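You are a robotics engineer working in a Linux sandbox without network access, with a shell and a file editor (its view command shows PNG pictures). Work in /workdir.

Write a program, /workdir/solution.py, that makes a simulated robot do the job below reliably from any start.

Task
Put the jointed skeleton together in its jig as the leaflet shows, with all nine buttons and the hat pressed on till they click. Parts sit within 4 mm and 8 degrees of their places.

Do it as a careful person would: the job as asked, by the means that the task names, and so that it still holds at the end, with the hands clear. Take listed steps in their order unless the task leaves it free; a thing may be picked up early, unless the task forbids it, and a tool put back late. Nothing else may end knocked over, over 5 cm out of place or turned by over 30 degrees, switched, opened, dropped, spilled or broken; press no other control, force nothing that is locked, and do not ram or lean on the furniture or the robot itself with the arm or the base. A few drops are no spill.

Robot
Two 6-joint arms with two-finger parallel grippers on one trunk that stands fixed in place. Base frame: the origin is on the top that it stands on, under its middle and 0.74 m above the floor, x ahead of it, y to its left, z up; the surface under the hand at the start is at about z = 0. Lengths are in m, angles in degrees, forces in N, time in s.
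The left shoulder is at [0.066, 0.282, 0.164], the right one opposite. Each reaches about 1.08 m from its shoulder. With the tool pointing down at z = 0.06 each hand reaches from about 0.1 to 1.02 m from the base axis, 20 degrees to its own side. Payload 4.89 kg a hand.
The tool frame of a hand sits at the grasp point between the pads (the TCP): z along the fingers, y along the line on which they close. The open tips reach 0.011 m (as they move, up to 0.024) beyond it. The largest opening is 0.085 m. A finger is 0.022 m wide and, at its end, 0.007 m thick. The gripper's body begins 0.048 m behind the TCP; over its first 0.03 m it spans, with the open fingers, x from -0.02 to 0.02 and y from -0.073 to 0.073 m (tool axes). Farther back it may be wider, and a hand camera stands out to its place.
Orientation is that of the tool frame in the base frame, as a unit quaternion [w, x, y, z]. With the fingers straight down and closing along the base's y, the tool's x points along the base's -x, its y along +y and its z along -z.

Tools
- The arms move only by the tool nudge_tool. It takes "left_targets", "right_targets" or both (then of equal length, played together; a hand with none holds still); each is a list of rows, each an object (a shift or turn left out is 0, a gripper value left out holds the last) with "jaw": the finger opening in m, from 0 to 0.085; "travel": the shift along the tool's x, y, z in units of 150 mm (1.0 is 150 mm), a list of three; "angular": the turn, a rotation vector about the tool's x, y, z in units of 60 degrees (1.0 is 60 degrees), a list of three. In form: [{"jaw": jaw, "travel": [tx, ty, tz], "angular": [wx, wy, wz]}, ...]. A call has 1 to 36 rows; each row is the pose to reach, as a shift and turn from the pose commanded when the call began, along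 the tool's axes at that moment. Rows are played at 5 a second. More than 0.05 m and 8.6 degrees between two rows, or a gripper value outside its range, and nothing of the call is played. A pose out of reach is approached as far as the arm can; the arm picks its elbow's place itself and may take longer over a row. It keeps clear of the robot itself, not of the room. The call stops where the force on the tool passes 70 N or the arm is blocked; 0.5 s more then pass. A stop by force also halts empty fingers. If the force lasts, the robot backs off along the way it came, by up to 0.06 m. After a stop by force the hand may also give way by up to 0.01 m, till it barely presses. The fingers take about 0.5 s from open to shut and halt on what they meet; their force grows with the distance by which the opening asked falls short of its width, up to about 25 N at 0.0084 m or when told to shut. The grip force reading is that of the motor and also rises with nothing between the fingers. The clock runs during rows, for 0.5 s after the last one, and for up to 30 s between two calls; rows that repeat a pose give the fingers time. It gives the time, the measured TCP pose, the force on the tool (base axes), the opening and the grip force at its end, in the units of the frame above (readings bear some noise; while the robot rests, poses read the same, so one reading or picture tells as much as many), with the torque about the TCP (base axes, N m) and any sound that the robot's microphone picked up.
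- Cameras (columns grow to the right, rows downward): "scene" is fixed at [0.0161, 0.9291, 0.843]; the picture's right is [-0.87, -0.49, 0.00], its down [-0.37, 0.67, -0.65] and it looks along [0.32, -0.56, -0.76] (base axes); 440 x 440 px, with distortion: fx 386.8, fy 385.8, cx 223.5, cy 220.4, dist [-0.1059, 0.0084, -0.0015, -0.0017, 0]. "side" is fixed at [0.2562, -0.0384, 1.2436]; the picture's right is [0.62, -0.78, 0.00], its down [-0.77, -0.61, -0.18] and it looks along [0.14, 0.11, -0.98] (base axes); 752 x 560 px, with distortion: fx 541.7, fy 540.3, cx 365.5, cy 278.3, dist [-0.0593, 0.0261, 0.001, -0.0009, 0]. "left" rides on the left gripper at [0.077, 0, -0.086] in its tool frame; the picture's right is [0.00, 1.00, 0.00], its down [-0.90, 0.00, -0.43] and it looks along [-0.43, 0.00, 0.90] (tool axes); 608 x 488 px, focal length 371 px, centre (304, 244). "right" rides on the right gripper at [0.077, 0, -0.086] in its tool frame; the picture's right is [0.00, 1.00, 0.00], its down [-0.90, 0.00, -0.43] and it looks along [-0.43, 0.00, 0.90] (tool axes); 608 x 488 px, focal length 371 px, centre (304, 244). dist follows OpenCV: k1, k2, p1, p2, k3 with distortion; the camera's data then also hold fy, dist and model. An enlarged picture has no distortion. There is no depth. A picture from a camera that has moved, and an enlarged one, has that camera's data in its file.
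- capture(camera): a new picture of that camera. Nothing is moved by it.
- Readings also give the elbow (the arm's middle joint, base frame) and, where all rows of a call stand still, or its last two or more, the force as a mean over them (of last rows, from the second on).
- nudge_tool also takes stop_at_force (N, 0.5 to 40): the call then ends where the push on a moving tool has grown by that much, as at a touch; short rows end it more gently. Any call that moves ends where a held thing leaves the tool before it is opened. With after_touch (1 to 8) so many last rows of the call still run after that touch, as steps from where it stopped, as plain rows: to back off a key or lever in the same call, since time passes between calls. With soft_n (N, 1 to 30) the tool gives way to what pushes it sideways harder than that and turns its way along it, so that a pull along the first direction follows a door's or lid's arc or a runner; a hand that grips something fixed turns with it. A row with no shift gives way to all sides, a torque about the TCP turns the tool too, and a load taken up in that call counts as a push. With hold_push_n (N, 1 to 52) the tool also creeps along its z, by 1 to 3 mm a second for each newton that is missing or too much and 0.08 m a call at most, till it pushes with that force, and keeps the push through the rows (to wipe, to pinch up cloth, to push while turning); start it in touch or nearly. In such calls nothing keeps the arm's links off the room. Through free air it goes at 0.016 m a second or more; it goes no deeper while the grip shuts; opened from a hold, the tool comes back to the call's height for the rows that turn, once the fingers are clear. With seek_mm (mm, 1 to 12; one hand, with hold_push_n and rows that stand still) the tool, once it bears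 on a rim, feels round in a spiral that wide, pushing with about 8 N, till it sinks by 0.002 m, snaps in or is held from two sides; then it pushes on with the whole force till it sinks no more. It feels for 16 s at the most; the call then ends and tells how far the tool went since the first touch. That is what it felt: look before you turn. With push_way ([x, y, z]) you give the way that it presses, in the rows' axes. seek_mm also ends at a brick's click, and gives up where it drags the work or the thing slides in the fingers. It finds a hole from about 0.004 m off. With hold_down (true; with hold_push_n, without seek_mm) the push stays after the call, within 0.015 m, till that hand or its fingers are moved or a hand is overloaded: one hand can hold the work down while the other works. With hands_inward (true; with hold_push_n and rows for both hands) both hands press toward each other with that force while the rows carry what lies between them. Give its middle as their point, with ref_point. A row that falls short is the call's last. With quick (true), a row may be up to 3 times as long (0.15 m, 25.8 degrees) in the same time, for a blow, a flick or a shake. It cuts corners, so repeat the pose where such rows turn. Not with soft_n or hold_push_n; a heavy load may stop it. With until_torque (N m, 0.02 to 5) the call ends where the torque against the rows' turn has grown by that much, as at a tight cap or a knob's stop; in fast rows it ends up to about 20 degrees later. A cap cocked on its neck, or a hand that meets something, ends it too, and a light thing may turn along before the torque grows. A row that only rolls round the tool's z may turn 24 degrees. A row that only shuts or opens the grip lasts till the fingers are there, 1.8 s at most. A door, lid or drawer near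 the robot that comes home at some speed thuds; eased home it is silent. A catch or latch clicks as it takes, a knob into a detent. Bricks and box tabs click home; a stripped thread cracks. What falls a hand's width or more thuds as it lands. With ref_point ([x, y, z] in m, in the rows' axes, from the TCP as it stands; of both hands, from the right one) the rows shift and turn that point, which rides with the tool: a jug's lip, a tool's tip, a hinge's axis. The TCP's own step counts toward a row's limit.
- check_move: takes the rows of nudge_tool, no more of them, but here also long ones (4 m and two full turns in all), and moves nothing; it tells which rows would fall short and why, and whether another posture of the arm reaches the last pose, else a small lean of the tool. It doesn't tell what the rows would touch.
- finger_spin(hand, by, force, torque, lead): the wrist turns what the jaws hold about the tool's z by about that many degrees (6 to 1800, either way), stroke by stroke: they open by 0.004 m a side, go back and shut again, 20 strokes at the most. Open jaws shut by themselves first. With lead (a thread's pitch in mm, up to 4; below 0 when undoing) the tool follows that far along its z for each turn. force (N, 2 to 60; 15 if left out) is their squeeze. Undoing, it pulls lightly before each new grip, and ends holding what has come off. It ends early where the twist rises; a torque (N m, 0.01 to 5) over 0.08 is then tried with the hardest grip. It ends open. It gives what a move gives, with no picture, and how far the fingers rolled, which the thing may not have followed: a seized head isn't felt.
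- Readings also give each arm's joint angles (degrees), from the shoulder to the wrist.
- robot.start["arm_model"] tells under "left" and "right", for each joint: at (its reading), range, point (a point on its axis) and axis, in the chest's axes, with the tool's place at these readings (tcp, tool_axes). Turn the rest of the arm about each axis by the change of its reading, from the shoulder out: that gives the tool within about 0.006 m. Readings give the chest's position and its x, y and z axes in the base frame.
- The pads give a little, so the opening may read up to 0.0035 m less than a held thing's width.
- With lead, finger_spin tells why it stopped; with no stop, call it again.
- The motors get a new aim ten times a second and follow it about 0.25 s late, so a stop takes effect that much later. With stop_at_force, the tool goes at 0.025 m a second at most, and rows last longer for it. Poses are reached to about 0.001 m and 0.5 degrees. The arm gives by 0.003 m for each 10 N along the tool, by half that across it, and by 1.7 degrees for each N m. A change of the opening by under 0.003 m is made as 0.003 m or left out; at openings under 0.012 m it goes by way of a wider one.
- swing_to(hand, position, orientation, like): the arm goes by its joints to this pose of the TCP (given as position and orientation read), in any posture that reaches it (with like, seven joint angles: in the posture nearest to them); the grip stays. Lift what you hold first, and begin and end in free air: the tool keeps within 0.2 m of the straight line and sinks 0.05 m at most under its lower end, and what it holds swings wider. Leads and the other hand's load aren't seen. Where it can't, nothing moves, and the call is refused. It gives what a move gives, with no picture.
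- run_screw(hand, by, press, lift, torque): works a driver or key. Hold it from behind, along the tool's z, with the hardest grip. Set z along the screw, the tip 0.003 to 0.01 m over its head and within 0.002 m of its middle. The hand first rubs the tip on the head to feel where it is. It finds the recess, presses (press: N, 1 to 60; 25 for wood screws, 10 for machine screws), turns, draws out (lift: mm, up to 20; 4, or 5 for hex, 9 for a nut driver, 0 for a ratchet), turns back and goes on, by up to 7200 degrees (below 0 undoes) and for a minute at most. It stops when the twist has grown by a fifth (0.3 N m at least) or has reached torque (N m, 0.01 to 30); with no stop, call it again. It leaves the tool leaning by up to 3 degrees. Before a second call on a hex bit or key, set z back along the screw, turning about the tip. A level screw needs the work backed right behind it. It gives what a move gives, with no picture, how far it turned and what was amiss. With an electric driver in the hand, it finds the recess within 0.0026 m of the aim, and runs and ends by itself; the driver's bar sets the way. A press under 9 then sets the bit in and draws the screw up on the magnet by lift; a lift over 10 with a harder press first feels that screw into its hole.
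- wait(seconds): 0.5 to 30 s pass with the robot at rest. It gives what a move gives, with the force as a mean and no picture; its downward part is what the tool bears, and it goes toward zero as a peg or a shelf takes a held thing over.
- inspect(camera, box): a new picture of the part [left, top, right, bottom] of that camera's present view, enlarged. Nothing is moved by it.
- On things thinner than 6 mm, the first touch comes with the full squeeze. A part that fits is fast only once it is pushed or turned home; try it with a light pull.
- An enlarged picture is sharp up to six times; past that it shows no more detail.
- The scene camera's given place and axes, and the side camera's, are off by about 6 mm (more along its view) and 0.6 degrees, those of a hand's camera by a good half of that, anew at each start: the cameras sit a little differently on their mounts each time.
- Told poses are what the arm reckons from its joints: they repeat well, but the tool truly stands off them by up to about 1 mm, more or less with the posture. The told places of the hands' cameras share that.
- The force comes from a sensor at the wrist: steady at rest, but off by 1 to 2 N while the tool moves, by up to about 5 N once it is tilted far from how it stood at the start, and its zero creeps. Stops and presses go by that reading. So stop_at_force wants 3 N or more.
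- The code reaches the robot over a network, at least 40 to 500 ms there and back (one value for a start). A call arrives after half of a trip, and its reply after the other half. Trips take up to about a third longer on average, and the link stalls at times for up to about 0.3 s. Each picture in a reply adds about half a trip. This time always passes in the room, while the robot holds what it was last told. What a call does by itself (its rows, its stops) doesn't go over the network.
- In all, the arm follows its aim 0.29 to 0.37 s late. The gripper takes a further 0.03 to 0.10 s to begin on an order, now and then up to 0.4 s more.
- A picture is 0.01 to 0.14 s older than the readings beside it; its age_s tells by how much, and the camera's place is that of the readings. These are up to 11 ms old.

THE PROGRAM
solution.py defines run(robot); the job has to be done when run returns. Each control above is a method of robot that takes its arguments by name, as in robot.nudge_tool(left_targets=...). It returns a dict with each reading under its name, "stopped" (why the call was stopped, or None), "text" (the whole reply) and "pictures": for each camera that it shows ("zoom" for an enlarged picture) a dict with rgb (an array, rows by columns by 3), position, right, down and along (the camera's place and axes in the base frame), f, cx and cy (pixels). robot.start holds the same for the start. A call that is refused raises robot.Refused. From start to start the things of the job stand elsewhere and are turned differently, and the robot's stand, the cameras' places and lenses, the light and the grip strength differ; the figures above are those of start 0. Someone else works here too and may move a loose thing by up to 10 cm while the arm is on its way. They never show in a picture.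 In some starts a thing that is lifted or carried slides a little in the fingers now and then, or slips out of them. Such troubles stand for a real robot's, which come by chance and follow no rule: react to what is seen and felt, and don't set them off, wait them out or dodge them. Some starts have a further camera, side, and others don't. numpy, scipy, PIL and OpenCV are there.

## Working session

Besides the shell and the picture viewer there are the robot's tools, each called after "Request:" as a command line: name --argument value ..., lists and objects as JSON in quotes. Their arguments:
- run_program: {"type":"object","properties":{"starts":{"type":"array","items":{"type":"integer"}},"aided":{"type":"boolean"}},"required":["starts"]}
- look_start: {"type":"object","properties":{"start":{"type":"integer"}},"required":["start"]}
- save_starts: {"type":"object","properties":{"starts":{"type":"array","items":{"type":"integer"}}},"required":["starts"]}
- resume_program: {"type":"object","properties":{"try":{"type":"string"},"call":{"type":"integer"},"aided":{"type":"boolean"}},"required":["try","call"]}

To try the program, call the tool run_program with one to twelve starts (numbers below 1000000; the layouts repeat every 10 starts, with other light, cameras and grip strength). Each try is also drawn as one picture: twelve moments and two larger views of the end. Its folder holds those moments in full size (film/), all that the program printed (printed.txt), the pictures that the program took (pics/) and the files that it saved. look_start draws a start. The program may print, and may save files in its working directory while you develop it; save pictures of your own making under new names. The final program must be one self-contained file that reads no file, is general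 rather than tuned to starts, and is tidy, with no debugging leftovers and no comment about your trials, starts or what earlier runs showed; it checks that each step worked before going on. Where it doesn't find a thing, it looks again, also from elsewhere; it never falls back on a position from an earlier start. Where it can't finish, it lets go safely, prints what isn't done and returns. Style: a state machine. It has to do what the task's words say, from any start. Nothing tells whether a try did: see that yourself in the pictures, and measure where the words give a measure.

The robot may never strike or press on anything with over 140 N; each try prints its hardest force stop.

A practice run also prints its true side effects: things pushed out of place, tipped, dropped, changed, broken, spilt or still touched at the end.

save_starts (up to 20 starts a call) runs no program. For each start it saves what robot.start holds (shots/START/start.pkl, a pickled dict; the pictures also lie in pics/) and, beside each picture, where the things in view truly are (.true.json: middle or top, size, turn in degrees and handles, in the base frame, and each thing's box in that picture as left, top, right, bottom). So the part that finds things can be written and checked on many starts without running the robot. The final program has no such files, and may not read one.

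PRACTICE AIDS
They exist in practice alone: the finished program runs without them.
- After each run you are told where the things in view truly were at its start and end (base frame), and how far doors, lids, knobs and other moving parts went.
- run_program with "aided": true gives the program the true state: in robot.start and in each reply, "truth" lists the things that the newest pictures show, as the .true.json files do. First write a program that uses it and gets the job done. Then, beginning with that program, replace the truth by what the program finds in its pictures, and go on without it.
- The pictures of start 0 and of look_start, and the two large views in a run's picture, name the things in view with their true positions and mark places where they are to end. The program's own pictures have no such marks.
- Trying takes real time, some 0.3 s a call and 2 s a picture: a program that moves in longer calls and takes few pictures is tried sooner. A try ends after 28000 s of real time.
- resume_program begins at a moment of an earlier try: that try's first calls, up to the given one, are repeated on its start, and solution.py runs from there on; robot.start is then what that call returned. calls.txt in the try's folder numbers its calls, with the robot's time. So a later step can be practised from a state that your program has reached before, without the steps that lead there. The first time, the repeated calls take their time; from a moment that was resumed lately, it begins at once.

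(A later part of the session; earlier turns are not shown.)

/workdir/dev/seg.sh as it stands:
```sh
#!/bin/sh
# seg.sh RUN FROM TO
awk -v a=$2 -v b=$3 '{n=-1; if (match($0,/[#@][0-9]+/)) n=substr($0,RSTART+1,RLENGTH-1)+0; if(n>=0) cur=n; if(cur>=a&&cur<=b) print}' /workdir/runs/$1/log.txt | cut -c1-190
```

Request:
run_program --starts '[80,81,82,83,84,85,86,87]'

```text
start 80: the program ran to its end; ended at 1689 s after 1162 calls; force stops 0; side effects: none; picture: runs/036_start80/film.png
truly, at the start (base frame, m): rib cage middle [0.269, 0.396, 0.011], turned -6.0 degrees; forearm bone middle [0.138, 0.618, 0.011], turned 120.0 degrees; shin bone middle [0.584, 0.629, 0.011], turned -100.0 degrees; forearm bone middle [0.328, -0.19, 0.011], turned 125.0 degrees; shin bone middle [0.445, -0.187, 0.011], turned -165.0 degrees; skull middle [0.105, -0.23, 0.007], turned -104.0 degrees; upper arm bone middle [0.34, 0.672, 0.004], turned 147.0 degrees; thigh bone middle [0.605, 0.53, 0.004], turned 122.0 degrees; upper arm bone middle [0.666, -0.343, 0.004], turned 1.0 degrees; thigh bone middle [0.639, -0.139, 0.004], turned -11.0 degrees; orange button middle [0.39, 0.371, 0.006], turned 164.0 degrees; orange button middle [0.427, 0.415, 0.006], turned 71.0 degrees; orange button middle [0.592, 0.46, 0.006], turned 11.0 degrees; orange button middle [0.449, 0.513, 0.006], turned -9.0 degrees; orange button middle [0.472, -0.414, 0.006], turned -11.0 degrees; orange button middle [0.272, -0.347, 0.006], turned -72.0 degrees
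truly, at the end (base frame, m): rib cage middle [0.345, 0.128, 0.02], turned 0.0 degrees; forearm bone middle [0.45, 0.092, 0.02], turned 14.0 degrees; shin bone middle [0.287, -0.047, 0.02], turned 6.0 degrees; forearm bone middle [0.245, 0.091, 0.02], turned -8.0 degrees; shin bone middle [0.404, -0.046, 0.02], turned -6.0 degrees; skull middle [0.345, 0.226, 0.024], turned -1.0 degrees; upper arm bone middle [0.416, 0.149, 0.021], turned 48.0 degrees; thigh bone middle [0.305, 0.027, 0.021], turned -16.0 degrees; upper arm bone middle [0.274, 0.149, 0.021], turned 132.0 degrees; thigh bone middle [0.385, 0.027, 0.021], turned 17.0 degrees; orange button middle [0.391, 0.171, 0.031], turned 168.0 degrees; orange button middle [0.199, -0.179, 0.008], turned 149.0 degrees; orange button middle [0.328, 0.039, 0.015], turned -38.0 degrees; orange button middle [0.25, 0.127, 0.031], turned -65.0 degrees; orange button middle [0.345, 0.193, 0.031], turned 49.0 degrees; orange button middle [0.441, 0.127, 0.031], turned -42.0 degrees
right forearm: PRACTICE DROP
right shin: stopped in row 8 (left hand): the held thing left the tool; the commanded pose is now the measured one
right shin: stopped in row 5 (left hand): the held thing left the tool; the commanded pose is now the measured one
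right upper arm: PRACTICE DROP
skull: PRACTICE DROP
skull: the part doesn't lie right in the fingers
neck button: PRACTICE DROP
neck button: stopped in row 10 (right hand): the held thing left the tool; the commanded pose is now the measured one
right shoulder button: the part doesn't go down on its seat
right shoulder button: the part doesn't go down on its seat
right shoulder button: the part doesn't go down on its seat
left elbow button: PRACTICE DROP
left elbow button: the part is no longer where it was
right elbow button: PRACTICE DROP
right elbow button: the part is no longer where it was
right elbow button: the part is no longer where it was
left hip button: PRACTICE DROP
left hip button: the part is no longer where it was
left hip button: the part doesn't go down on its seat
left hip button: the part doesn't go down on its seat
left hip button: the part doesn't go down on its seat
left hip button: the part doesn't go down on its seat
left hip button: the part doesn't go down on its seat
left hip button: the part doesn't go down on its seat
left hip button: the part doesn't go down on its seat
left hip button: the part doesn't go down on its seat
left hip button: the part doesn't go down on its seat
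left hip button: the part doesn't go down on its seat
Not done: left hip button, right hip button, left knee button, right knee button, hat.

start 81: the program ran to its end; ended at 1714 s after 1091 calls; force stops 0; side effects: none; picture: runs/036_start81/film.png
truly, at the start (base frame, m): rib cage middle [0.194, 0.204, 0.011], turned 55.0 degrees; forearm bone middle [0.199, 0.431, 0.011], turned 47.0 degrees; shin bone middle [0.277, 0.343, 0.011], turned -81.0 degrees; forearm bone middle [0.307, -0.435, 0.011], turned 142.0 degrees; shin bone middle [0.62, -0.597, 0.011], turned -66.0 degrees; skull middle [0.498, -0.711, 0.007], turned -130.0 degrees; upper arm bone middle [0.403, 0.339, 0.004], turned 65.0 degrees; thigh bone middle [0.378, 0.214, 0.004], turned -137.0 degrees; upper arm bone middle [0.298, -0.715, 0.004], turned -65.0 degrees; thigh bone middle [0.57, -0.491, 0.004], turned -37.0 degrees; orange button middle [0.665, 0.193, 0.006], turned -120.0 degrees; orange button middle [0.459, 0.154, 0.006], turned 43.0 degrees; orange button middle [0.297, 0.422, 0.006], turned -138.0 degrees; orange button middle [0.451, 0.193, 0.006], turned -168.0 degrees; orange button middle [0.427, -0.465, 0.006], turned -142.0 degrees; orange button middle [0.404, -0.522, 0.006], turned 60.0 degrees
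truly, at the end (base frame, m): rib cage middle [0.295, -0.121, 0.02], turned 0.0 degrees; forearm bone middle [0.398, -0.158, 0.02], turned 14.0 degrees; shin bone middle [0.236, -0.296, 0.02], turned 5.0 degrees; forearm bone middle [0.195, -0.158, 0.02], turned -9.0 degrees; shin bone middle [0.353, -0.296, 0.02], turned -6.0 degrees; skull middle [0.295, -0.022, 0.024], turned 0.0 degrees; upper arm bone middle [0.365, -0.1, 0.021], turned 47.0 degrees; thigh bone middle [0.334, -0.222, 0.021], turned -164.0 degrees; upper arm bone middle [0.225, -0.1, 0.021], turned 133.0 degrees; thigh bone middle [0.255, -0.222, 0.021], turned -17.0 degrees; orange button middle [0.323, -0.182, 0.031], turned 151.0 degrees; orange button middle [0.201, -0.123, 0.031], turned 42.0 degrees; orange button middle [0.267, -0.183, 0.031], turned -168.0 degrees; orange button middle [0.389, -0.123, 0.031], turned 161.0 degrees; orange button middle [0.295, -0.056, 0.031], turned -82.0 degrees; orange button middle [0.249, -0.078, 0.031], turned 155.0 degrees
rib cage: PRACTICE DROP
rib cage: stopped in row 15 (left hand): the held thing left the tool; the commanded pose is now the measured one
left forearm: PRACTICE DROP
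right forearm: PRACTICE DROP
left thigh: PRACTICE DROP
right thigh: the part doesn't go down on its seat
skull: PRACTICE DROP
skull: the fingers didn't close on the part
right elbow button: PRACTICE DROP
right hip button: PRACTICE DROP
right knee button: PRACTICE DROP
The skeleton is put together.

start 82: the program ran to its end; ended at 1598 s after 989 calls; force stops 0; side effects: none; picture: runs/036_start82/film.png
truly, at the start (base frame, m): rib cage middle [0.238, 0.418, 0.011], turned 112.0 degrees; forearm bone middle [0.565, 0.362, 0.011], turned 147.0 degrees; shin bone middle [0.486, 0.533, 0.011], turned -122.0 degrees; forearm bone middle [0.599, -0.44, 0.011], turned -6.0 degrees; shin bone middle [0.248, -0.247, 0.011], turned 83.0 degrees; skull middle [0.168, -0.099, 0.007], turned 138.0 degrees; upper arm bone middle [0.233, 0.629, 0.004], turned -158.0 degrees; thigh bone middle [0.45, 0.403, 0.004], turned 143.0 degrees; upper arm bone middle [0.502, -0.045, 0.004], turned 173.0 degrees; thigh bone middle [0.59, -0.349, 0.004], turned 99.0 degrees; orange button middle [0.6, 0.452, 0.006], turned 163.0 degrees; orange button middle [0.355, 0.601, 0.006], turned -14.0 degrees; orange button middle [0.353, 0.538, 0.006], turned -155.0 degrees; orange button middle [0.367, 0.398, 0.006], turned 118.0 degrees; orange button middle [0.475, -0.293, 0.006], turned -151.0 degrees; orange button middle [0.238, -0.299, 0.006], turned 10.0 degrees
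truly, at the end (base frame, m): rib cage middle [0.345, 0.128, 0.02], turned 0.0 degrees; forearm bone middle [0.244, 0.092, 0.02], turned -8.0 degrees; shin bone middle [0.286, -0.046, 0.02], turned 6.0 degrees; forearm bone middle [0.449, 0.092, 0.02], turned 14.0 degrees; shin bone middle [0.404, -0.046, 0.02], turned -6.0 degrees; skull middle [0.346, 0.226, 0.024], turned -1.0 degrees; upper arm bone middle [0.416, 0.149, 0.021], turned -132.0 degrees; thigh bone middle [0.305, 0.027, 0.021], turned 162.0 degrees; upper arm bone middle [0.274, 0.149, 0.021], turned 131.0 degrees; thigh bone middle [0.386, 0.027, 0.021], turned -163.0 degrees; orange button middle [0.44, 0.127, 0.031], turned 133.0 degrees; orange button middle [0.318, 0.066, 0.031], turned -104.0 degrees; orange button middle [0.249, 0.128, 0.031], turned 116.0 degrees; orange button middle [0.293, -0.012, 0.031], turned 176.0 degrees; orange button middle [0.345, 0.193, 0.031], turned -91.0 degrees; orange button middle [0.374, 0.066, 0.031], turned 42.0 degrees
rib cage: PRACTICE DROP
right forearm: the fingers didn't close on the part
right shin: PRACTICE DROP
left upper arm: PRACTICE DROP
skull: PRACTICE DROP
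neck button: PRACTICE DROP
left elbow button: PRACTICE DROP
right elbow button: PRACTICE DROP
left hip button: the part is no longer where it was
right knee button: the part is no longer where it was
right knee button: the fingers didn't close on the part
right knee button: the part is no longer where it was
right knee button: the part is no longer where it was
right knee button: the part is no longer where it was
right knee button: the part is no longer where it was
right knee button: the part is no longer where it was
right knee button: the part is no longer where it was
right knee button: the part is no longer where it was
Not done: right knee button, hat.

start 83: the program ran to its end; ended at 300 s after 124 calls; force stops 0; side effects: none; picture: runs/036_start83/film.png
truly, at the start (base frame, m): rib cage middle [0.073, 0.272, 0.011], turned 73.0 degrees; forearm bone middle [0.392, 0.367, 0.011], turned 143.0 degrees; shin bone middle [0.216, 0.465, 0.011], turned -63.0 degrees; forearm bone middle [0.29, -0.264, 0.011], turned 1.0 degrees; shin bone middle [0.444, -0.493, 0.011], turned -138.0 degrees; skull middle [0.177, -0.249, 0.007], turned 158.0 degrees; upper arm bone middle [0.422, 0.566, 0.004], turned -81.0 degrees; thigh bone middle [0.615, 0.481, 0.004], turned 24.0 degrees; upper arm bone middle [0.464, -0.225, 0.004], turned -24.0 degrees; thigh bone middle [0.441, -0.384, 0.004], turned 108.0 degrees; orange button middle [0.487, 0.311, 0.006], turned -154.0 degrees; orange button middle [0.662, 0.301, 0.006], turned 15.0 degrees; orange button middle [0.474, 0.201, 0.006], turned -60.0 degrees; orange button middle [0.248, 0.385, 0.006], turned 131.0 degrees; orange button middle [0.439, 0.083, 0.006], turned 99.0 degrees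; orange button middle [0.304, -0.188, 0.006], turned 149.0 degrees
truly, at the end (base frame, m): rib cage middle [0.295, 0.079, 0.02], turned 0.0 degrees; forearm bone middle [0.392, 0.367, 0.011], turned 143.0 degrees; shin bone middle [0.216, 0.465, 0.011], turned -63.0 degrees; forearm bone middle [0.29, -0.264, 0.011], turned 1.0 degrees; shin bone middle [0.444, -0.493, 0.011], turned -138.0 degrees; skull middle [0.177, -0.249, 0.007], turned 158.0 degrees; upper arm bone middle [0.422, 0.566, 0.004], turned -81.0 degrees; thigh bone middle [0.615, 0.481, 0.004], turned 24.0 degrees; upper arm bone middle [0.464, -0.225, 0.004], turned -24.0 degrees; thigh bone middle [0.441, -0.384, 0.004], turned 108.0 degrees; orange button middle [0.487, 0.311, 0.006], turned -154.0 degrees; orange button middle [0.662, 0.301, 0.006], turned 15.0 degrees; orange button middle [0.474, 0.201, 0.006], turned -60.0 degrees; orange button middle [0.248, 0.385, 0.006], turned 131.0 degrees; orange button middle [0.439, 0.083, 0.006], turned 99.0 degrees; orange button middle [0.304, -0.188, 0.006], turned 149.0 degrees
rib cage: stopped in row 4 (right hand): the held thing left the tool; the commanded pose is now the measured one
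rib cage: the part doesn't lie right in the fingers
rib cage: there is no free spot on the table
Not done: rib cage, left forearm, right forearm, left shin, right shin, left upper arm, right upper arm, left thigh, right thigh, skull, neck button, left shoulder button, right shoulder button, left elbow button, right elbow button, left hip button, right hip button, left knee button, right knee button, hat.

start 84: the program ran to its end; ended at 1382 s after 889 calls; force stops 0; side effects: none; picture: runs/036_start84/film.png
truly, at the start (base frame, m): rib cage middle [0.27, 0.407, 0.011], turned -108.0 degrees; forearm bone middle [0.389, 0.622, 0.011], turned 117.0 degrees; shin bone middle [0.242, 0.562, 0.011], turned -169.0 degrees; forearm bone middle [0.584, -0.156, 0.011], turned -64.0 degrees; shin bone middle [0.459, -0.314, 0.011], turned 162.0 degrees; skull middle [0.223, -0.248, 0.007], turned -120.0 degrees; upper arm bone middle [0.583, 0.437, 0.004], turned 152.0 degrees; thigh bone middle [0.453, 0.407, 0.004], turned -31.0 degrees; upper arm bone middle [0.158, -0.069, 0.004], turned -98.0 degrees; thigh bone middle [0.359, -0.181, 0.004], turned -66.0 degrees; orange button middle [0.514, 0.508, 0.006], turned -107.0 degrees; orange button middle [0.498, 0.171, 0.006], turned -143.0 degrees; orange button middle [0.421, 0.558, 0.006], turned 73.0 degrees; orange button middle [0.523, 0.351, 0.006], turned -175.0 degrees; orange button middle [0.519, -0.024, 0.006], turned 49.0 degrees; orange button middle [0.446, -0.163, 0.006], turned 49.0 degrees
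truly, at the end (base frame, m): rib cage middle [0.346, 0.129, 0.02], turned 0.0 degrees; forearm bone middle [0.246, 0.092, 0.02], turned -8.0 degrees; shin bone middle [0.287, -0.046, 0.02], turned 6.0 degrees; forearm bone middle [0.449, 0.094, 0.02], turned 13.0 degrees; shin bone middle [0.403, -0.046, 0.02], turned -6.0 degrees; skull middle [0.346, 0.227, 0.024], turned 0.0 degrees; upper arm bone middle [0.275, 0.15, 0.021], turned 133.0 degrees; thigh bone middle [0.422, 0.068, 0.02], turned -99.0 degrees; upper arm bone middle [0.383, 0.035, 0.021], turned -164.0 degrees; thigh bone middle [0.306, 0.028, 0.021], turned -17.0 degrees; orange button middle [0.514, 0.508, 0.006], turned -107.0 degrees; orange button middle [0.498, 0.171, 0.006], turned -143.0 degrees; orange button middle [0.315, 0.364, 0.008], turned 43.0 degrees; orange button middle [0.523, 0.351, 0.006], turned -175.0 degrees; orange button middle [0.392, 0.172, 0.037], turned -140.0 degrees; orange button middle [0.346, 0.194, 0.031], turned 79.0 degrees
left thigh: PRACTICE DROP
right thigh: the part is no longer where it was
right thigh: the part is no longer where it was
right thigh: the part is no longer where it was
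right thigh: the part is no longer where it was
neck button: PRACTICE DROP
neck button: the part is no longer where it was
neck button: the part is no longer where it was
right shoulder button: PRACTICE DROP
right shoulder button: the part doesn't go down on its seat
right shoulder button: the part doesn't go down on its seat
right shoulder button: the part doesn't go down on its seat
right shoulder button: the part doesn't go down on its seat
right shoulder button: the part doesn't go down on its seat
right shoulder button: the part doesn't go down on its seat
right shoulder button: the part doesn't go down on its seat
right shoulder button: the part doesn't go down on its seat
right shoulder button: the part doesn't go down on its seat
right shoulder button: the part doesn't go down on its seat
right shoulder button: the part doesn't go down on its seat
right shoulder button: the part doesn't go down on its seat
Not done: right shoulder button, left elbow button, right elbow button, left hip button, right hip button, left knee button, right knee button, hat.

start 85: the program ran to its end; ended at 1318 s after 935 calls; force stops 0; side effects: none; picture: runs/036_start85/film.png
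truly, at the start (base frame, m): rib cage middle [0.243, 0.457, 0.011], turned 150.0 degrees; forearm bone middle [0.622, 0.404, 0.011], turned 45.0 degrees; shin bone middle [0.639, 0.582, 0.011], turned -173.0 degrees; forearm bone middle [0.093, -0.269, 0.011], turned -49.0 degrees; shin bone middle [0.299, -0.36, 0.011], turned -75.0 degrees; skull middle [0.295, -0.238, 0.007], turned -37.0 degrees; upper arm bone middle [0.179, 0.643, 0.004], turned 148.0 degrees; thigh bone middle [0.481, 0.535, 0.004], turned 152.0 degrees; upper arm bone middle [0.282, -0.444, 0.004], turned -55.0 degrees; thigh bone middle [0.464, -0.217, 0.004], turned 172.0 degrees; orange button middle [0.397, 0.485, 0.006], turned -23.0 degrees; orange button middle [0.357, 0.524, 0.006], turned -82.0 degrees; orange button middle [0.449, 0.68, 0.006], turned 119.0 degrees; orange button middle [0.498, 0.363, 0.006], turned -57.0 degrees; orange button middle [0.532, -0.26, 0.006], turned -35.0 degrees; orange button middle [0.431, -0.342, 0.006], turned -168.0 degrees
truly, at the end (base frame, m): rib cage middle [0.344, 0.128, 0.02], turned 0.0 degrees; forearm bone middle [0.244, 0.09, 0.02], turned -9.0 degrees; shin bone middle [0.287, -0.047, 0.02], turned 6.0 degrees; forearm bone middle [0.448, 0.092, 0.02], turned 14.0 degrees; shin bone middle [0.403, -0.046, 0.02], turned -6.0 degrees; skull middle [0.345, 0.226, 0.024], turned 0.0 degrees; upper arm bone middle [0.274, 0.149, 0.021], turned 134.0 degrees; thigh bone middle [0.305, 0.027, 0.021], turned 163.0 degrees; upper arm bone middle [0.415, 0.149, 0.021], turned 48.0 degrees; thigh bone middle [0.384, 0.028, 0.021], turned -163.0 degrees; orange button middle [0.298, 0.172, 0.031], turned -83.0 degrees; orange button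 middle [0.345, 0.193, 0.031], turned -142.0 degrees; orange button middle [0.25, 0.125, 0.031], turned -177.0 degrees; orange button middle [0.39, 0.171, 0.031], turned -88.0 degrees; orange button middle [0.372, 0.066, 0.031], turned -137.0 degrees; orange button middle [0.293, -0.012, 0.031], turned 132.0 degrees
left forearm: the part is no longer where it was
right shin: PRACTICE DROP
left upper arm: PRACTICE DROP
left upper arm: the part doesn't go down on its seat
left upper arm: the part doesn't go down on its seat
left upper arm: the part doesn't go down on its seat
left elbow button: PRACTICE DROP
right elbow button: PRACTICE DROP
right knee button: PRACTICE DROP
right knee button: the fingers met something on the way down
hat: PRACTICE DROP
The skeleton is put together.

start 86: the program ran to its end; ended at 947 s after 604 calls; force stops 0; side effects: none; picture: runs/036_start86/film.png
truly, at the start (base frame, m): rib cage middle [0.216, 0.405, 0.011], turned 99.0 degrees; forearm bone middle [0.248, 0.626, 0.011], turned 161.0 degrees; shin bone middle [0.482, 0.48, 0.011], turned -81.0 degrees; forearm bone middle [0.292, -0.192, 0.011], turned -11.0 degrees; shin bone middle [0.504, -0.402, 0.011], turned 23.0 degrees; skull middle [0.568, -0.193, 0.007], turned -63.0 degrees; upper arm bone middle [0.489, 0.572, 0.004], turned 10.0 degrees; thigh bone middle [0.449, 0.382, 0.004], turned 27.0 degrees; upper arm bone middle [0.546, -0.273, 0.004], turned 77.0 degrees; thigh bone middle [0.404, -0.211, 0.004], turned 174.0 degrees; orange button middle [0.381, 0.382, 0.006], turned 44.0 degrees; orange button middle [0.541, 0.414, 0.006], turned -92.0 degrees; orange button middle [0.666, 0.496, 0.006], turned -164.0 degrees; orange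 button middle [0.613, 0.457, 0.006], turned 98.0 degrees; orange button middle [0.502, -0.323, 0.006], turned -140.0 degrees; orange button middle [0.365, -0.483, 0.006], turned 162.0 degrees
truly, at the end (base frame, m): rib cage middle [0.346, 0.129, 0.02], turned 0.0 degrees; forearm bone middle [0.449, 0.094, 0.02], turned 14.0 degrees; shin bone middle [0.286, -0.046, 0.02], turned 6.0 degrees; forearm bone middle [0.245, 0.092, 0.02], turned -8.0 degrees; shin bone middle [0.404, -0.046, 0.02], turned -6.0 degrees; skull middle [0.568, -0.193, 0.007], turned -63.0 degrees; upper arm bone middle [0.505, 0.354, 0.004], turned 48.0 degrees; thigh bone middle [0.362, 0.056, 0.024], turned -81.0 degrees; upper arm bone middle [0.275, 0.15, 0.021], turned -48.0 degrees; thigh bone middle [0.305, 0.028, 0.021], turned 162.0 degrees; orange button middle [0.381, 0.382, 0.006], turned 44.0 degrees; orange button middle [0.541, 0.414, 0.006], turned -92.0 degrees; orange button middle [0.666, 0.496, 0.006], turned -164.0 degrees; orange button middle [0.502, -0.323, 0.006], turned -140.0 degrees; orange button middle [0.365, -0.483, 0.006], turned 162.0 degrees; orange button middle [0.118, -0.078, 0.006], turned 161.0 degrees
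rib cage: the part doesn't lie right in the fingers
left shin: PRACTICE DROP
left upper arm: PRACTICE DROP
left thigh: PRACTICE DROP
left thigh: the part is no longer where it was
right thigh: the part is no longer where it was
right thigh: the fingers didn't close on the part
right thigh: the part is no longer where it was
right thigh: the part is no longer where it was
right thigh: the part is no longer where it was
right thigh: the part is no longer where it was
right thigh: the part is no longer where it was
Not done: right thigh, skull, neck button, left shoulder button, right shoulder button, left elbow button, right elbow button, left hip button, right hip button, left knee button, right knee button, hat.

start 87: the program ran to its end; ended at 1250 s after 898 calls; force stops 0; side effects: none; picture: runs/036_start87/film.png
truly, at the start (base frame, m): rib cage middle [0.311, 0.555, 0.011], turned 42.0 degrees; forearm bone middle [0.433, 0.395, 0.011], turned -74.0 degrees; shin bone middle [0.62, 0.57, 0.011], turned -82.0 degrees; forearm bone middle [0.313, -0.232, 0.011], turned 1.0 degrees; shin bone middle [0.648, -0.24, 0.011], turned -162.0 degrees; skull middle [0.154, -0.053, 0.007], turned 100.0 degrees; upper arm bone middle [0.449, 0.502, 0.004], turned 160.0 degrees; thigh bone middle [0.527, 0.551, 0.004], turned -15.0 degrees; upper arm bone middle [0.335, -0.408, 0.004], turned 0.0 degrees; thigh bone middle [0.507, -0.318, 0.004], turned 142.0 degrees; orange button middle [0.51, 0.233, 0.006], turned -150.0 degrees; orange button middle [0.198, 0.389, 0.006], turned 3.0 degrees; orange button middle [0.683, 0.367, 0.006], turned 80.0 degrees; orange button middle [0.59, 0.484, 0.006], turned -131.0 degrees; orange button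 middle [0.521, -0.433, 0.006], turned 58.0 degrees; orange button middle [0.412, -0.292, 0.006], turned -170.0 degrees
truly, at the end (base frame, m): rib cage middle [0.345, 0.129, 0.02], turned 0.0 degrees; forearm bone middle [0.245, 0.092, 0.02], turned -8.0 degrees; shin bone middle [0.286, -0.045, 0.02], turned 6.0 degrees; forearm bone middle [0.449, 0.093, 0.02], turned 14.0 degrees; shin bone middle [0.403, -0.046, 0.02], turned -6.0 degrees; skull middle [0.345, 0.227, 0.024], turned 0.0 degrees; upper arm bone middle [0.416, 0.15, 0.021], turned 48.0 degrees; thigh bone middle [0.305, 0.028, 0.021], turned -17.0 degrees; upper arm bone middle [0.275, 0.15, 0.021], turned 133.0 degrees; thigh bone middle [0.385, 0.028, 0.021], turned 17.0 degrees; orange button middle [0.345, 0.195, 0.031], turned -149.0 degrees; orange button middle [0.293, -0.011, 0.031], turned -27.0 degrees; orange button middle [0.396, -0.011, 0.031], turned 101.0 degrees; orange button middle [0.299, 0.173, 0.031], turned -162.0 degrees; orange button middle [0.373, 0.067, 0.031], turned 119.0 degrees; orange button middle [0.317, 0.068, 0.031], turned -139.0 degrees
rib cage: PRACTICE DROP
right forearm: PRACTICE DROP
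left upper arm: PRACTICE DROP
right thigh: PRACTICE DROP
skull: PRACTICE DROP
right knee button: PRACTICE DROP
hat: PRACTICE DROP
The skeleton is put together.
```

```bash
cd /workdir; cp -r src /tmp/src_v6; cut -c1-190 runs/036_start83/log.txt | tail -32; grep -h -A1 "^\[.*rib cage" runs/036_start86/log.txt | head -0;  dev/seg.sh 036_start86 60 100 | grep "sight\|askew\|!!"
```

```text
    pic#26 survey/leaflet: d=[-0.01 -3.64  4.81] rot=[ 0.14  0.18 -0.63] match=1.00 share=0.96
    pic#60 survey/leaflet: d=[ 0.43 -0.66  1.16] rot=[0.03 0.01 0.24] match=1.00 share=0.94
survey 185.8 401s jig (294.9,145.5,0.0 y0.1 t0.0) leaflet (521.5,51.9,0.0 y-0.1 t0.0) wall 0.7380000000000001 [('left', array([ 0.34, -3.95,  4.42, -4.  ,  6.8 , -8.91])), ('right', array([-
  counts complete
    #74 check: 36 rows: right hand would fall short: row 35, 36 (row 35: the arm would meet the robot's body; short by 0.005 m and 0.0 degrees; no clear posture reaches the l
    #76 check: 36 rows: right hand would fall short: row 35, 36 (row 35: the arm would meet the robot's body; short by 0.005 m and 0.0 degrees; no clear posture reaches the l
[209.2s @71 412s] rib cage: right at (10.7,290.6,-0.3 y73.3 t0.0) offers=0 lean=15 w=16 idle=105.0 cost=11.1
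    pic#81 approach/rib cage: d=[1.   0.94 0.2 ] rot=[-0.06 -0.    0.2 ] match=0.99 share=0.83
    pic#81 approach/rib cage: d=[ 1.09  0.93 -0.12] rot=[-0.08 -0.    0.2 ] match=0.99 share=0.83
    #86 r n=5 [6] -> p=[104.9 263.4  28.6] F=[0.5, -0.4, 6.0] w=0.0232  
       short 1.2 side [-0.42 -0.07]
    #89 r n=5 [] -> p=[116.9 259.6  72.7] F=[0.0, 0.0, 0.4] w=0.0  stopped in row 4 (right hand): the held thing left the tool; the commanded pose is now the measured one
!! #89 rib cage: stopped in row 4 (right hand): the held thing left the tool; the commanded pose is now the measured one
  #92 recover -> look_nearby
  #99 look_nearby -> choose
[262.5s @99 443s] rib cage: right at (13.8,290.0,-0.1 y73.5 t0.0) offers=3 lean=0 w=16 idle=105.0 cost=5.8
    pic#106 approach/rib cage: d=[-0.03  0.94 -0.17] rot=[-0.    0.01  0.18] match=0.99 share=0.80
    pic#106 approach/rib cage: d=[-0.02  0.94 -0.34] rot=[-0.07  0.07  0.18] match=0.99 share=0.80
    #109 r n=5 [6] -> p=[107.2 263.2  25. ] F=[-0.2, -0.2, 0.6] w=0.0229  
       short -0.3 side [0.16 0.05]
    pic#114 fit_or_askew/rib cage: d=[-2.46  1.32 -0.  ] rot=[-0.01  0.04 -0.72] match=0.21 share=0.54
    pic#114 fit_or_askew/rib cage: d=[-0.28 -0.29 11.04] rot=[ -0.71 -17.35  -0.65] match=0.98 share=0.57
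!! #114 rib cage: the part doesn't lie right in the fingers
  #116 recover -> set_aside
!! #116 rib cage: there is no free spot on the table
  #116 set_aside -> finish
    #117 r n=20 [4] -> p=[294.6  48.1  34.9] F=[0.2, 0.2, 0.9] w=0.016  STOP
       short 9.4 side [0.16 0.52]
!! #124 Not done: rib cage, left forearm, right forearm, left shin, right shin, left upper arm, right upper arm, left thigh, right thigh, skull, neck button, left shoulder button, right shou
END clock 299.5 calls 124 pics 25 472s
    pic#85 fit_or_askew/rib cage: d=[-0.89  0.32 -0.12] rot=[ 0.14 -0.01 -1.94] match=0.40 share=0.29
    pic#85 fit_or_askew/rib cage: d=[ 2.34 -0.2  -4.62] rot=[-3.69  3.1  -0.25] match=0.53 share=0.30
!! #85 rib cage: the part doesn't lie right in the fingers
```

```bash
cd /workdir; grep -n "PRACTICE" runs/036_start84/log.txt | head -2;  awk '/left thigh: PRACTICE/{f=1} f&&/skull:/{exit} f' runs/036_start84/log.txt | grep -v "^    #\|short\|assembly\|recover" | cut -c1-170; echo; awk '/left thigh: PRACTICE/{f=1} f' runs/036_start86/log.txt | grep -v "^    #\|short\|assembly\|recover" | cut -c1-170 | head -60
```

```text
115:!! #256 left thigh: PRACTICE DROP
213:!! #523 neck button: PRACTICE DROP
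!! #256 left thigh: PRACTICE DROP
  #266 look_nearby -> choose
  #269 measure -> choose
[488.6s @269 582s] left thigh: left at (359.7,-180.5,0.0 y113.9 t0.0) offers=3 lean=0 w=14 idle=60.0 cost=2.2
    pic#273 approach/thigh: d=[ 0.26 -0.59  0.06] rot=[ 0.    0.01 -0.02] match=1.00 share=0.98
    pic#273 approach/thigh: d=[ 0.62 -0.6  -1.24] rot=[ 0.2   0.98 -0.04] match=1.00 share=0.97
    pic#284 fit_or_askew/thigh: d=[-0.02  0.1  -0.17] rot=[0.04 0.32 0.06] match=0.98 share=0.42
    pic#284 fit_or_askew/thigh: d=[ 0.2   0.11 -0.64] rot=[0.33 0.62 0.02] match=0.98 share=0.42
    pic#291 check/thigh: d=[ 0.18  0.08 -1.34] rot=[0.05 0.68 0.1 ] match=0.96 share=1.00
    pic#291 check/thigh: d=[-0.29  0.09 -0.03] rot=[ 0.   -0.    0.12] match=0.96 share=1.00
  #294 measure -> choose
  #304 search -> choose
[538.2s @304 628s] right thigh: left at (419.3,149.8,11.0 y51.0 t15.8) offers=0 lean=0 w=14 idle=60.0 cost=11.4 ASKEW
    pic#307 approach/thigh: d=[-2.94 -0.5  -1.16] rot=[-0.81 -0.02  2.83] match=0.36 share=0.93
    pic#307 approach/thigh: d=[-1.69 -0.79  1.59] rot=[3.93 5.05 1.89] match=0.64 share=0.94
    pic#310 from_two_sides/thigh: d=[-0.02 -0.02  0.03] rot=[-0.83 -0.42 -0.26] match=0.69 share=0.90
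[544.1s @311 632s] right thigh: left at (422.6,145.3,16.8 y48.0 t0.6) offers=0 lean=0 w=14 idle=60.0 cost=8.5 ASKEW
    pic#314 approach/thigh: d=[ 3.84 -0.77 -0.15] rot=[ 0.    0.01 -0.63] match=0.31 share=1.00
    pic#314 approach/thigh: d=[ 0.31 -0.06 -1.95] rot=[-0.32  0.78 -0.02] match=0.66 share=1.00
    pic#317 from_two_sides/thigh: d=[-0.02 -0.01  0.08] rot=[-0.9  -0.16 -0.03] match=0.69 share=0.93
  #332 set_aside -> choose
[575.4s @332 655s] right thigh: left at (410.0,390.0,0.0 y93.1 t0.0) offers=3 lean=0 w=14 idle=60.0 cost=2.2
    pic#336 approach/thigh: d=[ 0.48 -1.26 -0.2 ] rot=[-0.   -0.    0.05] match=0.63 share=0.97
    pic#336 approach/thigh: d=[ 1.43 -1.29 -1.96] rot=[-0.24  0.6   0.08] match=0.63 share=0.97
!! #336 right thigh: the part is no longer where it was
  #343 look_nearby -> choose
  #376 search -> choose
[664.9s @376 733s] right thigh: left at (417.4,70.0,22.0 y-0.6 t35.9) offers=0 lean=0 w=14 idle=60.0 cost=12.1 ASKEW
    pic#379 approach/thigh: d=[-1.65 -4.52  2.81] rot=[-0.2   1.95  2.68] match=0.62 share=1.00
    pic#379 approach/thigh: d=[1.45 1.55 1.17] rot=[ 0.85 -5.49 -4.72] match=0.17 share=0.95
    pic#382 from_two_sides/thigh: d=[-0.26  0.45  2.7 ] rot=[ 3.45  8.43 -0.15] match=0.62 share=1.00
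!! #383 right thigh: the part is no longer where it was
  #390 look_nearby -> choose
  #423 search -> choose
[755.9s @423 811s] right thigh: left at (419.4,68.2,15.0 y-7.4 t35.3) offers=0 lean=15 w=22 idle=60.0 cost=13.6 ASKEW
    pic#426 approach/thigh: d=[-5.93 -2.61  2.03] rot=[0.29 1.38 2.49] match=0.20 share=1.00
    pic#426 approach/thigh: d=[ 2.2  -0.88 -2.64] rot=[ 3.21 -6.03 -2.95] match=0.44 share=1.00
    pic#429 from_two_sides/thigh: d=[-0.56  0.36  2.21] rot=[-2.49  0.23 -0.19] match=0.49 share=1.00
!! #430 right thigh: the part is no longer where it was
  #433 look_nearby -> choose
[766.8s @433 820s] right thigh: left at (426.7,68.7,15.8 y-1.6 t40.8) offers=0 lean=15 w=22 idle=60.0 cost=19.4 ASKEW
    pic#436 approach/thigh: d=[-2.7   1.39  1.26] rot=[ 0.31 -1.27  1.88] match=0.32 share=1.00
    pic#436 approach/thigh: d=[ 1.3   0.27 -2.97] rot=[-5.17 -4.86  0.91] match=0.44 share=1.00
    pic#439 from_two_sides/thigh: d=[ 0.12  0.24 -0.18] rot=[5.71 2.6  1.05] match=0.43 share=1.00
!! #440 right thigh: the part is no longer where it was
  #447 look_nearby -> choose
[797.0s @447 841s] right thigh: right at (410.4,390.9,0.1 y93.0 t0.0) offers=3 lean=0 w=14 idle=60.0 cost=4.1
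    pic#453 approach/thigh: d=[-0.05 -0.45 -0.19] rot=[-0.    0.    0.01] match=0.68 share=0.96
    pic#453 approach/thigh: d=[ 0.19 -0.45 -1.35] rot=[-0.13 -0.15 -0.01] match=0.68 share=0.95
    pic#464 fit_or_askew/thigh: d=[ 0.33  0.93 -0.27] rot=[-0.01  0.17  0.04] match=0.84 share=0.42
    pic#464 fit_or_askew/thigh: d=[ 0.58  0.92 -1.29] rot=[ 0.16 -0.23  0.05] match=0.83 share=0.42
    pic#473 check/thigh: d=[ 0.01 -0.39 -0.25] rot=[-0.32  1.34 -0.01] match=0.70 share=1.00
    pic#473 check/thigh: d=[-0.24 -0.39 -0.  ] rot=[0.   0.   0.04] match=0.69 share=1.00
  #476 measure -> choose

!! #369 left thigh: PRACTICE DROP
  #379 look_nearby -> choose
  #382 measure -> choose
[608.3s @382 738s] left thigh: left at (274.3,155.7,8.8 y137.1 t15.0) offers=0 lean=0 w=22 idle=60.0 cost=12.0 ASKEW
    pic#386 approach/thigh: d=[-7.13  2.89  1.98] rot=[ 1.21 -0.18  4.62] match=0.58 share=1.00
    pic#386 approach/thigh: d=[ 3.28  3.21 -9.59] rot=[ 3.21 13.44  4.98] match=0.59 share=1.00
    pic#389 from_two_sides/thigh: d=[-0.04  0.04 -0.06] rot=[-0.39  0.17  0.15] match=0.62 share=1.00
!! #390 left thigh: the part is no longer where it was
  #397 look_nearby -> choose
[630.7s @397 759s] left thigh: left at (404.2,-211.8,-0.0 y174.1 t0.0) offers=3 lean=0 w=14 idle=60.0 cost=1.9
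    pic#400 approach/thigh: d=[ 0.96  0.9  -0.14] rot=[-0.   0.  -0.3] match=1.00 share=1.00
    pic#400 approach/thigh: d=[ 1.28  0.91 -1.18] rot=[ 0.14  0.67 -0.3 ] match=1.00 share=1.00
    pic#408 fit_or_askew/thigh: d=[ 0.53  0.79 -0.03] rot=[-0.    0.21 -0.52] match=0.99 share=0.42
    pic#408 fit_or_askew/thigh: d=[ 0.65  0.79 -0.3 ] rot=[ 0.02  0.37 -0.52] match=0.98 share=0.42
    pic#416 check/thigh: d=[ 0.12 -0.2  -0.95] rot=[0.11 0.48 0.27] match=0.97 share=0.95
    pic#416 check/thigh: d=[-0.21 -0.21 -0.02] rot=[ 0.   -0.    0.26] match=0.97 share=0.95
  #419 measure -> choose
  #454 search -> choose
[729.4s @454 851s] right thigh: left at (415.7,150.7,13.5 y46.0 t19.9) offers=0 lean=0 w=14 idle=60.0 cost=9.5 ASKEW
    pic#457 approach/thigh: d=[ 0.79 -2.13 -0.31] rot=[-0.99 -0.16 -2.72] match=0.22 share=1.00
    pic#457 approach/thigh: d=[-2.83  0.   -3.48] rot=[ 3.06 16.02 -3.05] match=0.45 share=0.96
    pic#460 from_two_sides/thigh: d=[0.04 0.01 0.03] rot=[ 0.1   0.07 -0.07] match=0.56 share=0.99
!! #461 right thigh: the part is no longer where it was
  #468 look_nearby -> choose
[751.4s @468 870s] right thigh: left at (415.8,149.9,14.5 y46.3 t22.5) offers=0 lean=0 w=22 idle=60.0 cost=11.4 ASKEW
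    pic#472 approach/thigh: d=[-7.54  0.34  2.29] rot=[-0.59 -0.46 -1.76] match=0.36 share=1.00
    pic#472 approach/thigh: d=[ 2.8   1.19 -4.97] rot=[-5.81  7.62  1.09] match=0.38 share=1.00
    pic#475 from_two_sides/thigh: d=[-0.01  0.03  0.08] rot=[ 1.07  0.72 -0.6 ] match=0.67 share=1.00
!! #484 right thigh: the fingers didn't close on the part
  #492 look_nearby -> choose
[783.9s @492 903s] right thigh: left at (415.8,150.0,13.1 y45.0 t21.2) offers=0 lean=0 w=22 idle=60.0 cost=11.5 ASKEW
    pic#496 approach/thigh: d=[-8.19 -1.6   3.24] rot=[-1.07 -0.12 -2.72] match=0.32 share=1.00
    pic#496 approach/thigh: d=[-10.09   0.03  -5.01] rot=[ 1.19  9.88 -2.71] match=0.44 share=1.00
    pic#499 from_two_sides/thigh: d=[0.08 0.02 0.22] rot=[ 0.13  0.3  -0.09] match=0.66 share=1.00
[788.9s @500 907s] right thigh: left at (422.2,144.3,16.8 y47.6 t0.8) offers=0 lean=0 w=14 idle=60.0 cost=9.1 ASKEW
    pic#503 approach/thigh: d=[-1.93  0.01 -0.08] rot=[0.02 0.03 1.91] match=0.18 share=1.00
    pic#503 approach/thigh: d=[ 0.21  0.26 -2.07] rot=[-0.26 -0.74  0.05] match=0.66 share=1.00
    pic#506 from_two_sides/thigh: d=[-0.    0.02  0.14] rot=[ 0.48  0.19 -0.03] match=0.69 share=0.94
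  #520 set_aside -> choose
[820.6s @520 934s] right thigh: left at (500.0,360.0,0.0 y-132.3 t0.0) offers=3 lean=0 w=14 idle=60.0 cost=1.7
    pic#524 approach/thigh: d=[ 0.03 -0.14 -0.2 ] rot=[-0.   -0.   -0.56] match=0.64 share=0.98
    pic#524 approach/thigh: d=[ 1.   -0.13 -2.12] rot=[ 0.4   0.74 -0.59] match=0.64 share=0.97
!! #524 right thigh: the part is no longer where it was
  #531 look_nearby -> choose
  #534 search -> choose
[843.3s @534 954s] right thigh: left at (495.8,329.0,22.6 y46.8 t1.4) offers=0 lean=0 w=14 idle=60.0 cost=9.7 ASKEW
    pic#537 approach/thigh: d=[-1.1  -2.7   0.04] rot=[0.09 0.07 4.49] match=0.05 share=0.95
    pic#537 approach/thigh: d=[-4.29  1.4  -2.84] rot=[-0.99  4.44  2.09] match=0.09 share=1.00
    pic#540 from_two_sides/thigh: d=[0.27 0.15 1.21] rot=[-5.72 -0.71 -0.42] match=0.12 share=0.92
!! #541 right thigh: the part is no longer where it was
  #548 look_nearby -> choose
  #551 search -> choose
[868.0s @551 975s] right thigh: left at (501.9,337.7,13.1 y47.6 t0.7) offers=0 lean=0 w=14 idle=60.0 cost=9.7 ASKEW
    pic#554 approach/thigh: d=[-6.41 -1.33  0.1 ] rot=[-0.02 -0.   -0.91] match=0.18 share=1.00
    pic#554 approach/thigh: d=[-0.4  -1.66  1.26] rot=[ 2.54  2.13 -0.98] match=0.19 share=1.00
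    pic#557 from_two_sides/thigh: d=[-0.06 -0.02 -0.05] rot=[ 0.43  0.31 -0.03] match=0.29 share=0.96
!! #558 right thigh: the part is no longer where it was
  #565 look_nearby -> choose
  #568 search -> choose
[895.0s @568 1000s] right thigh: left at (501.4,336.9,14.2 y47.4 t1.2) offers=0 lean=0 w=14 idle=60.0 cost=11.1 ASKEW
```

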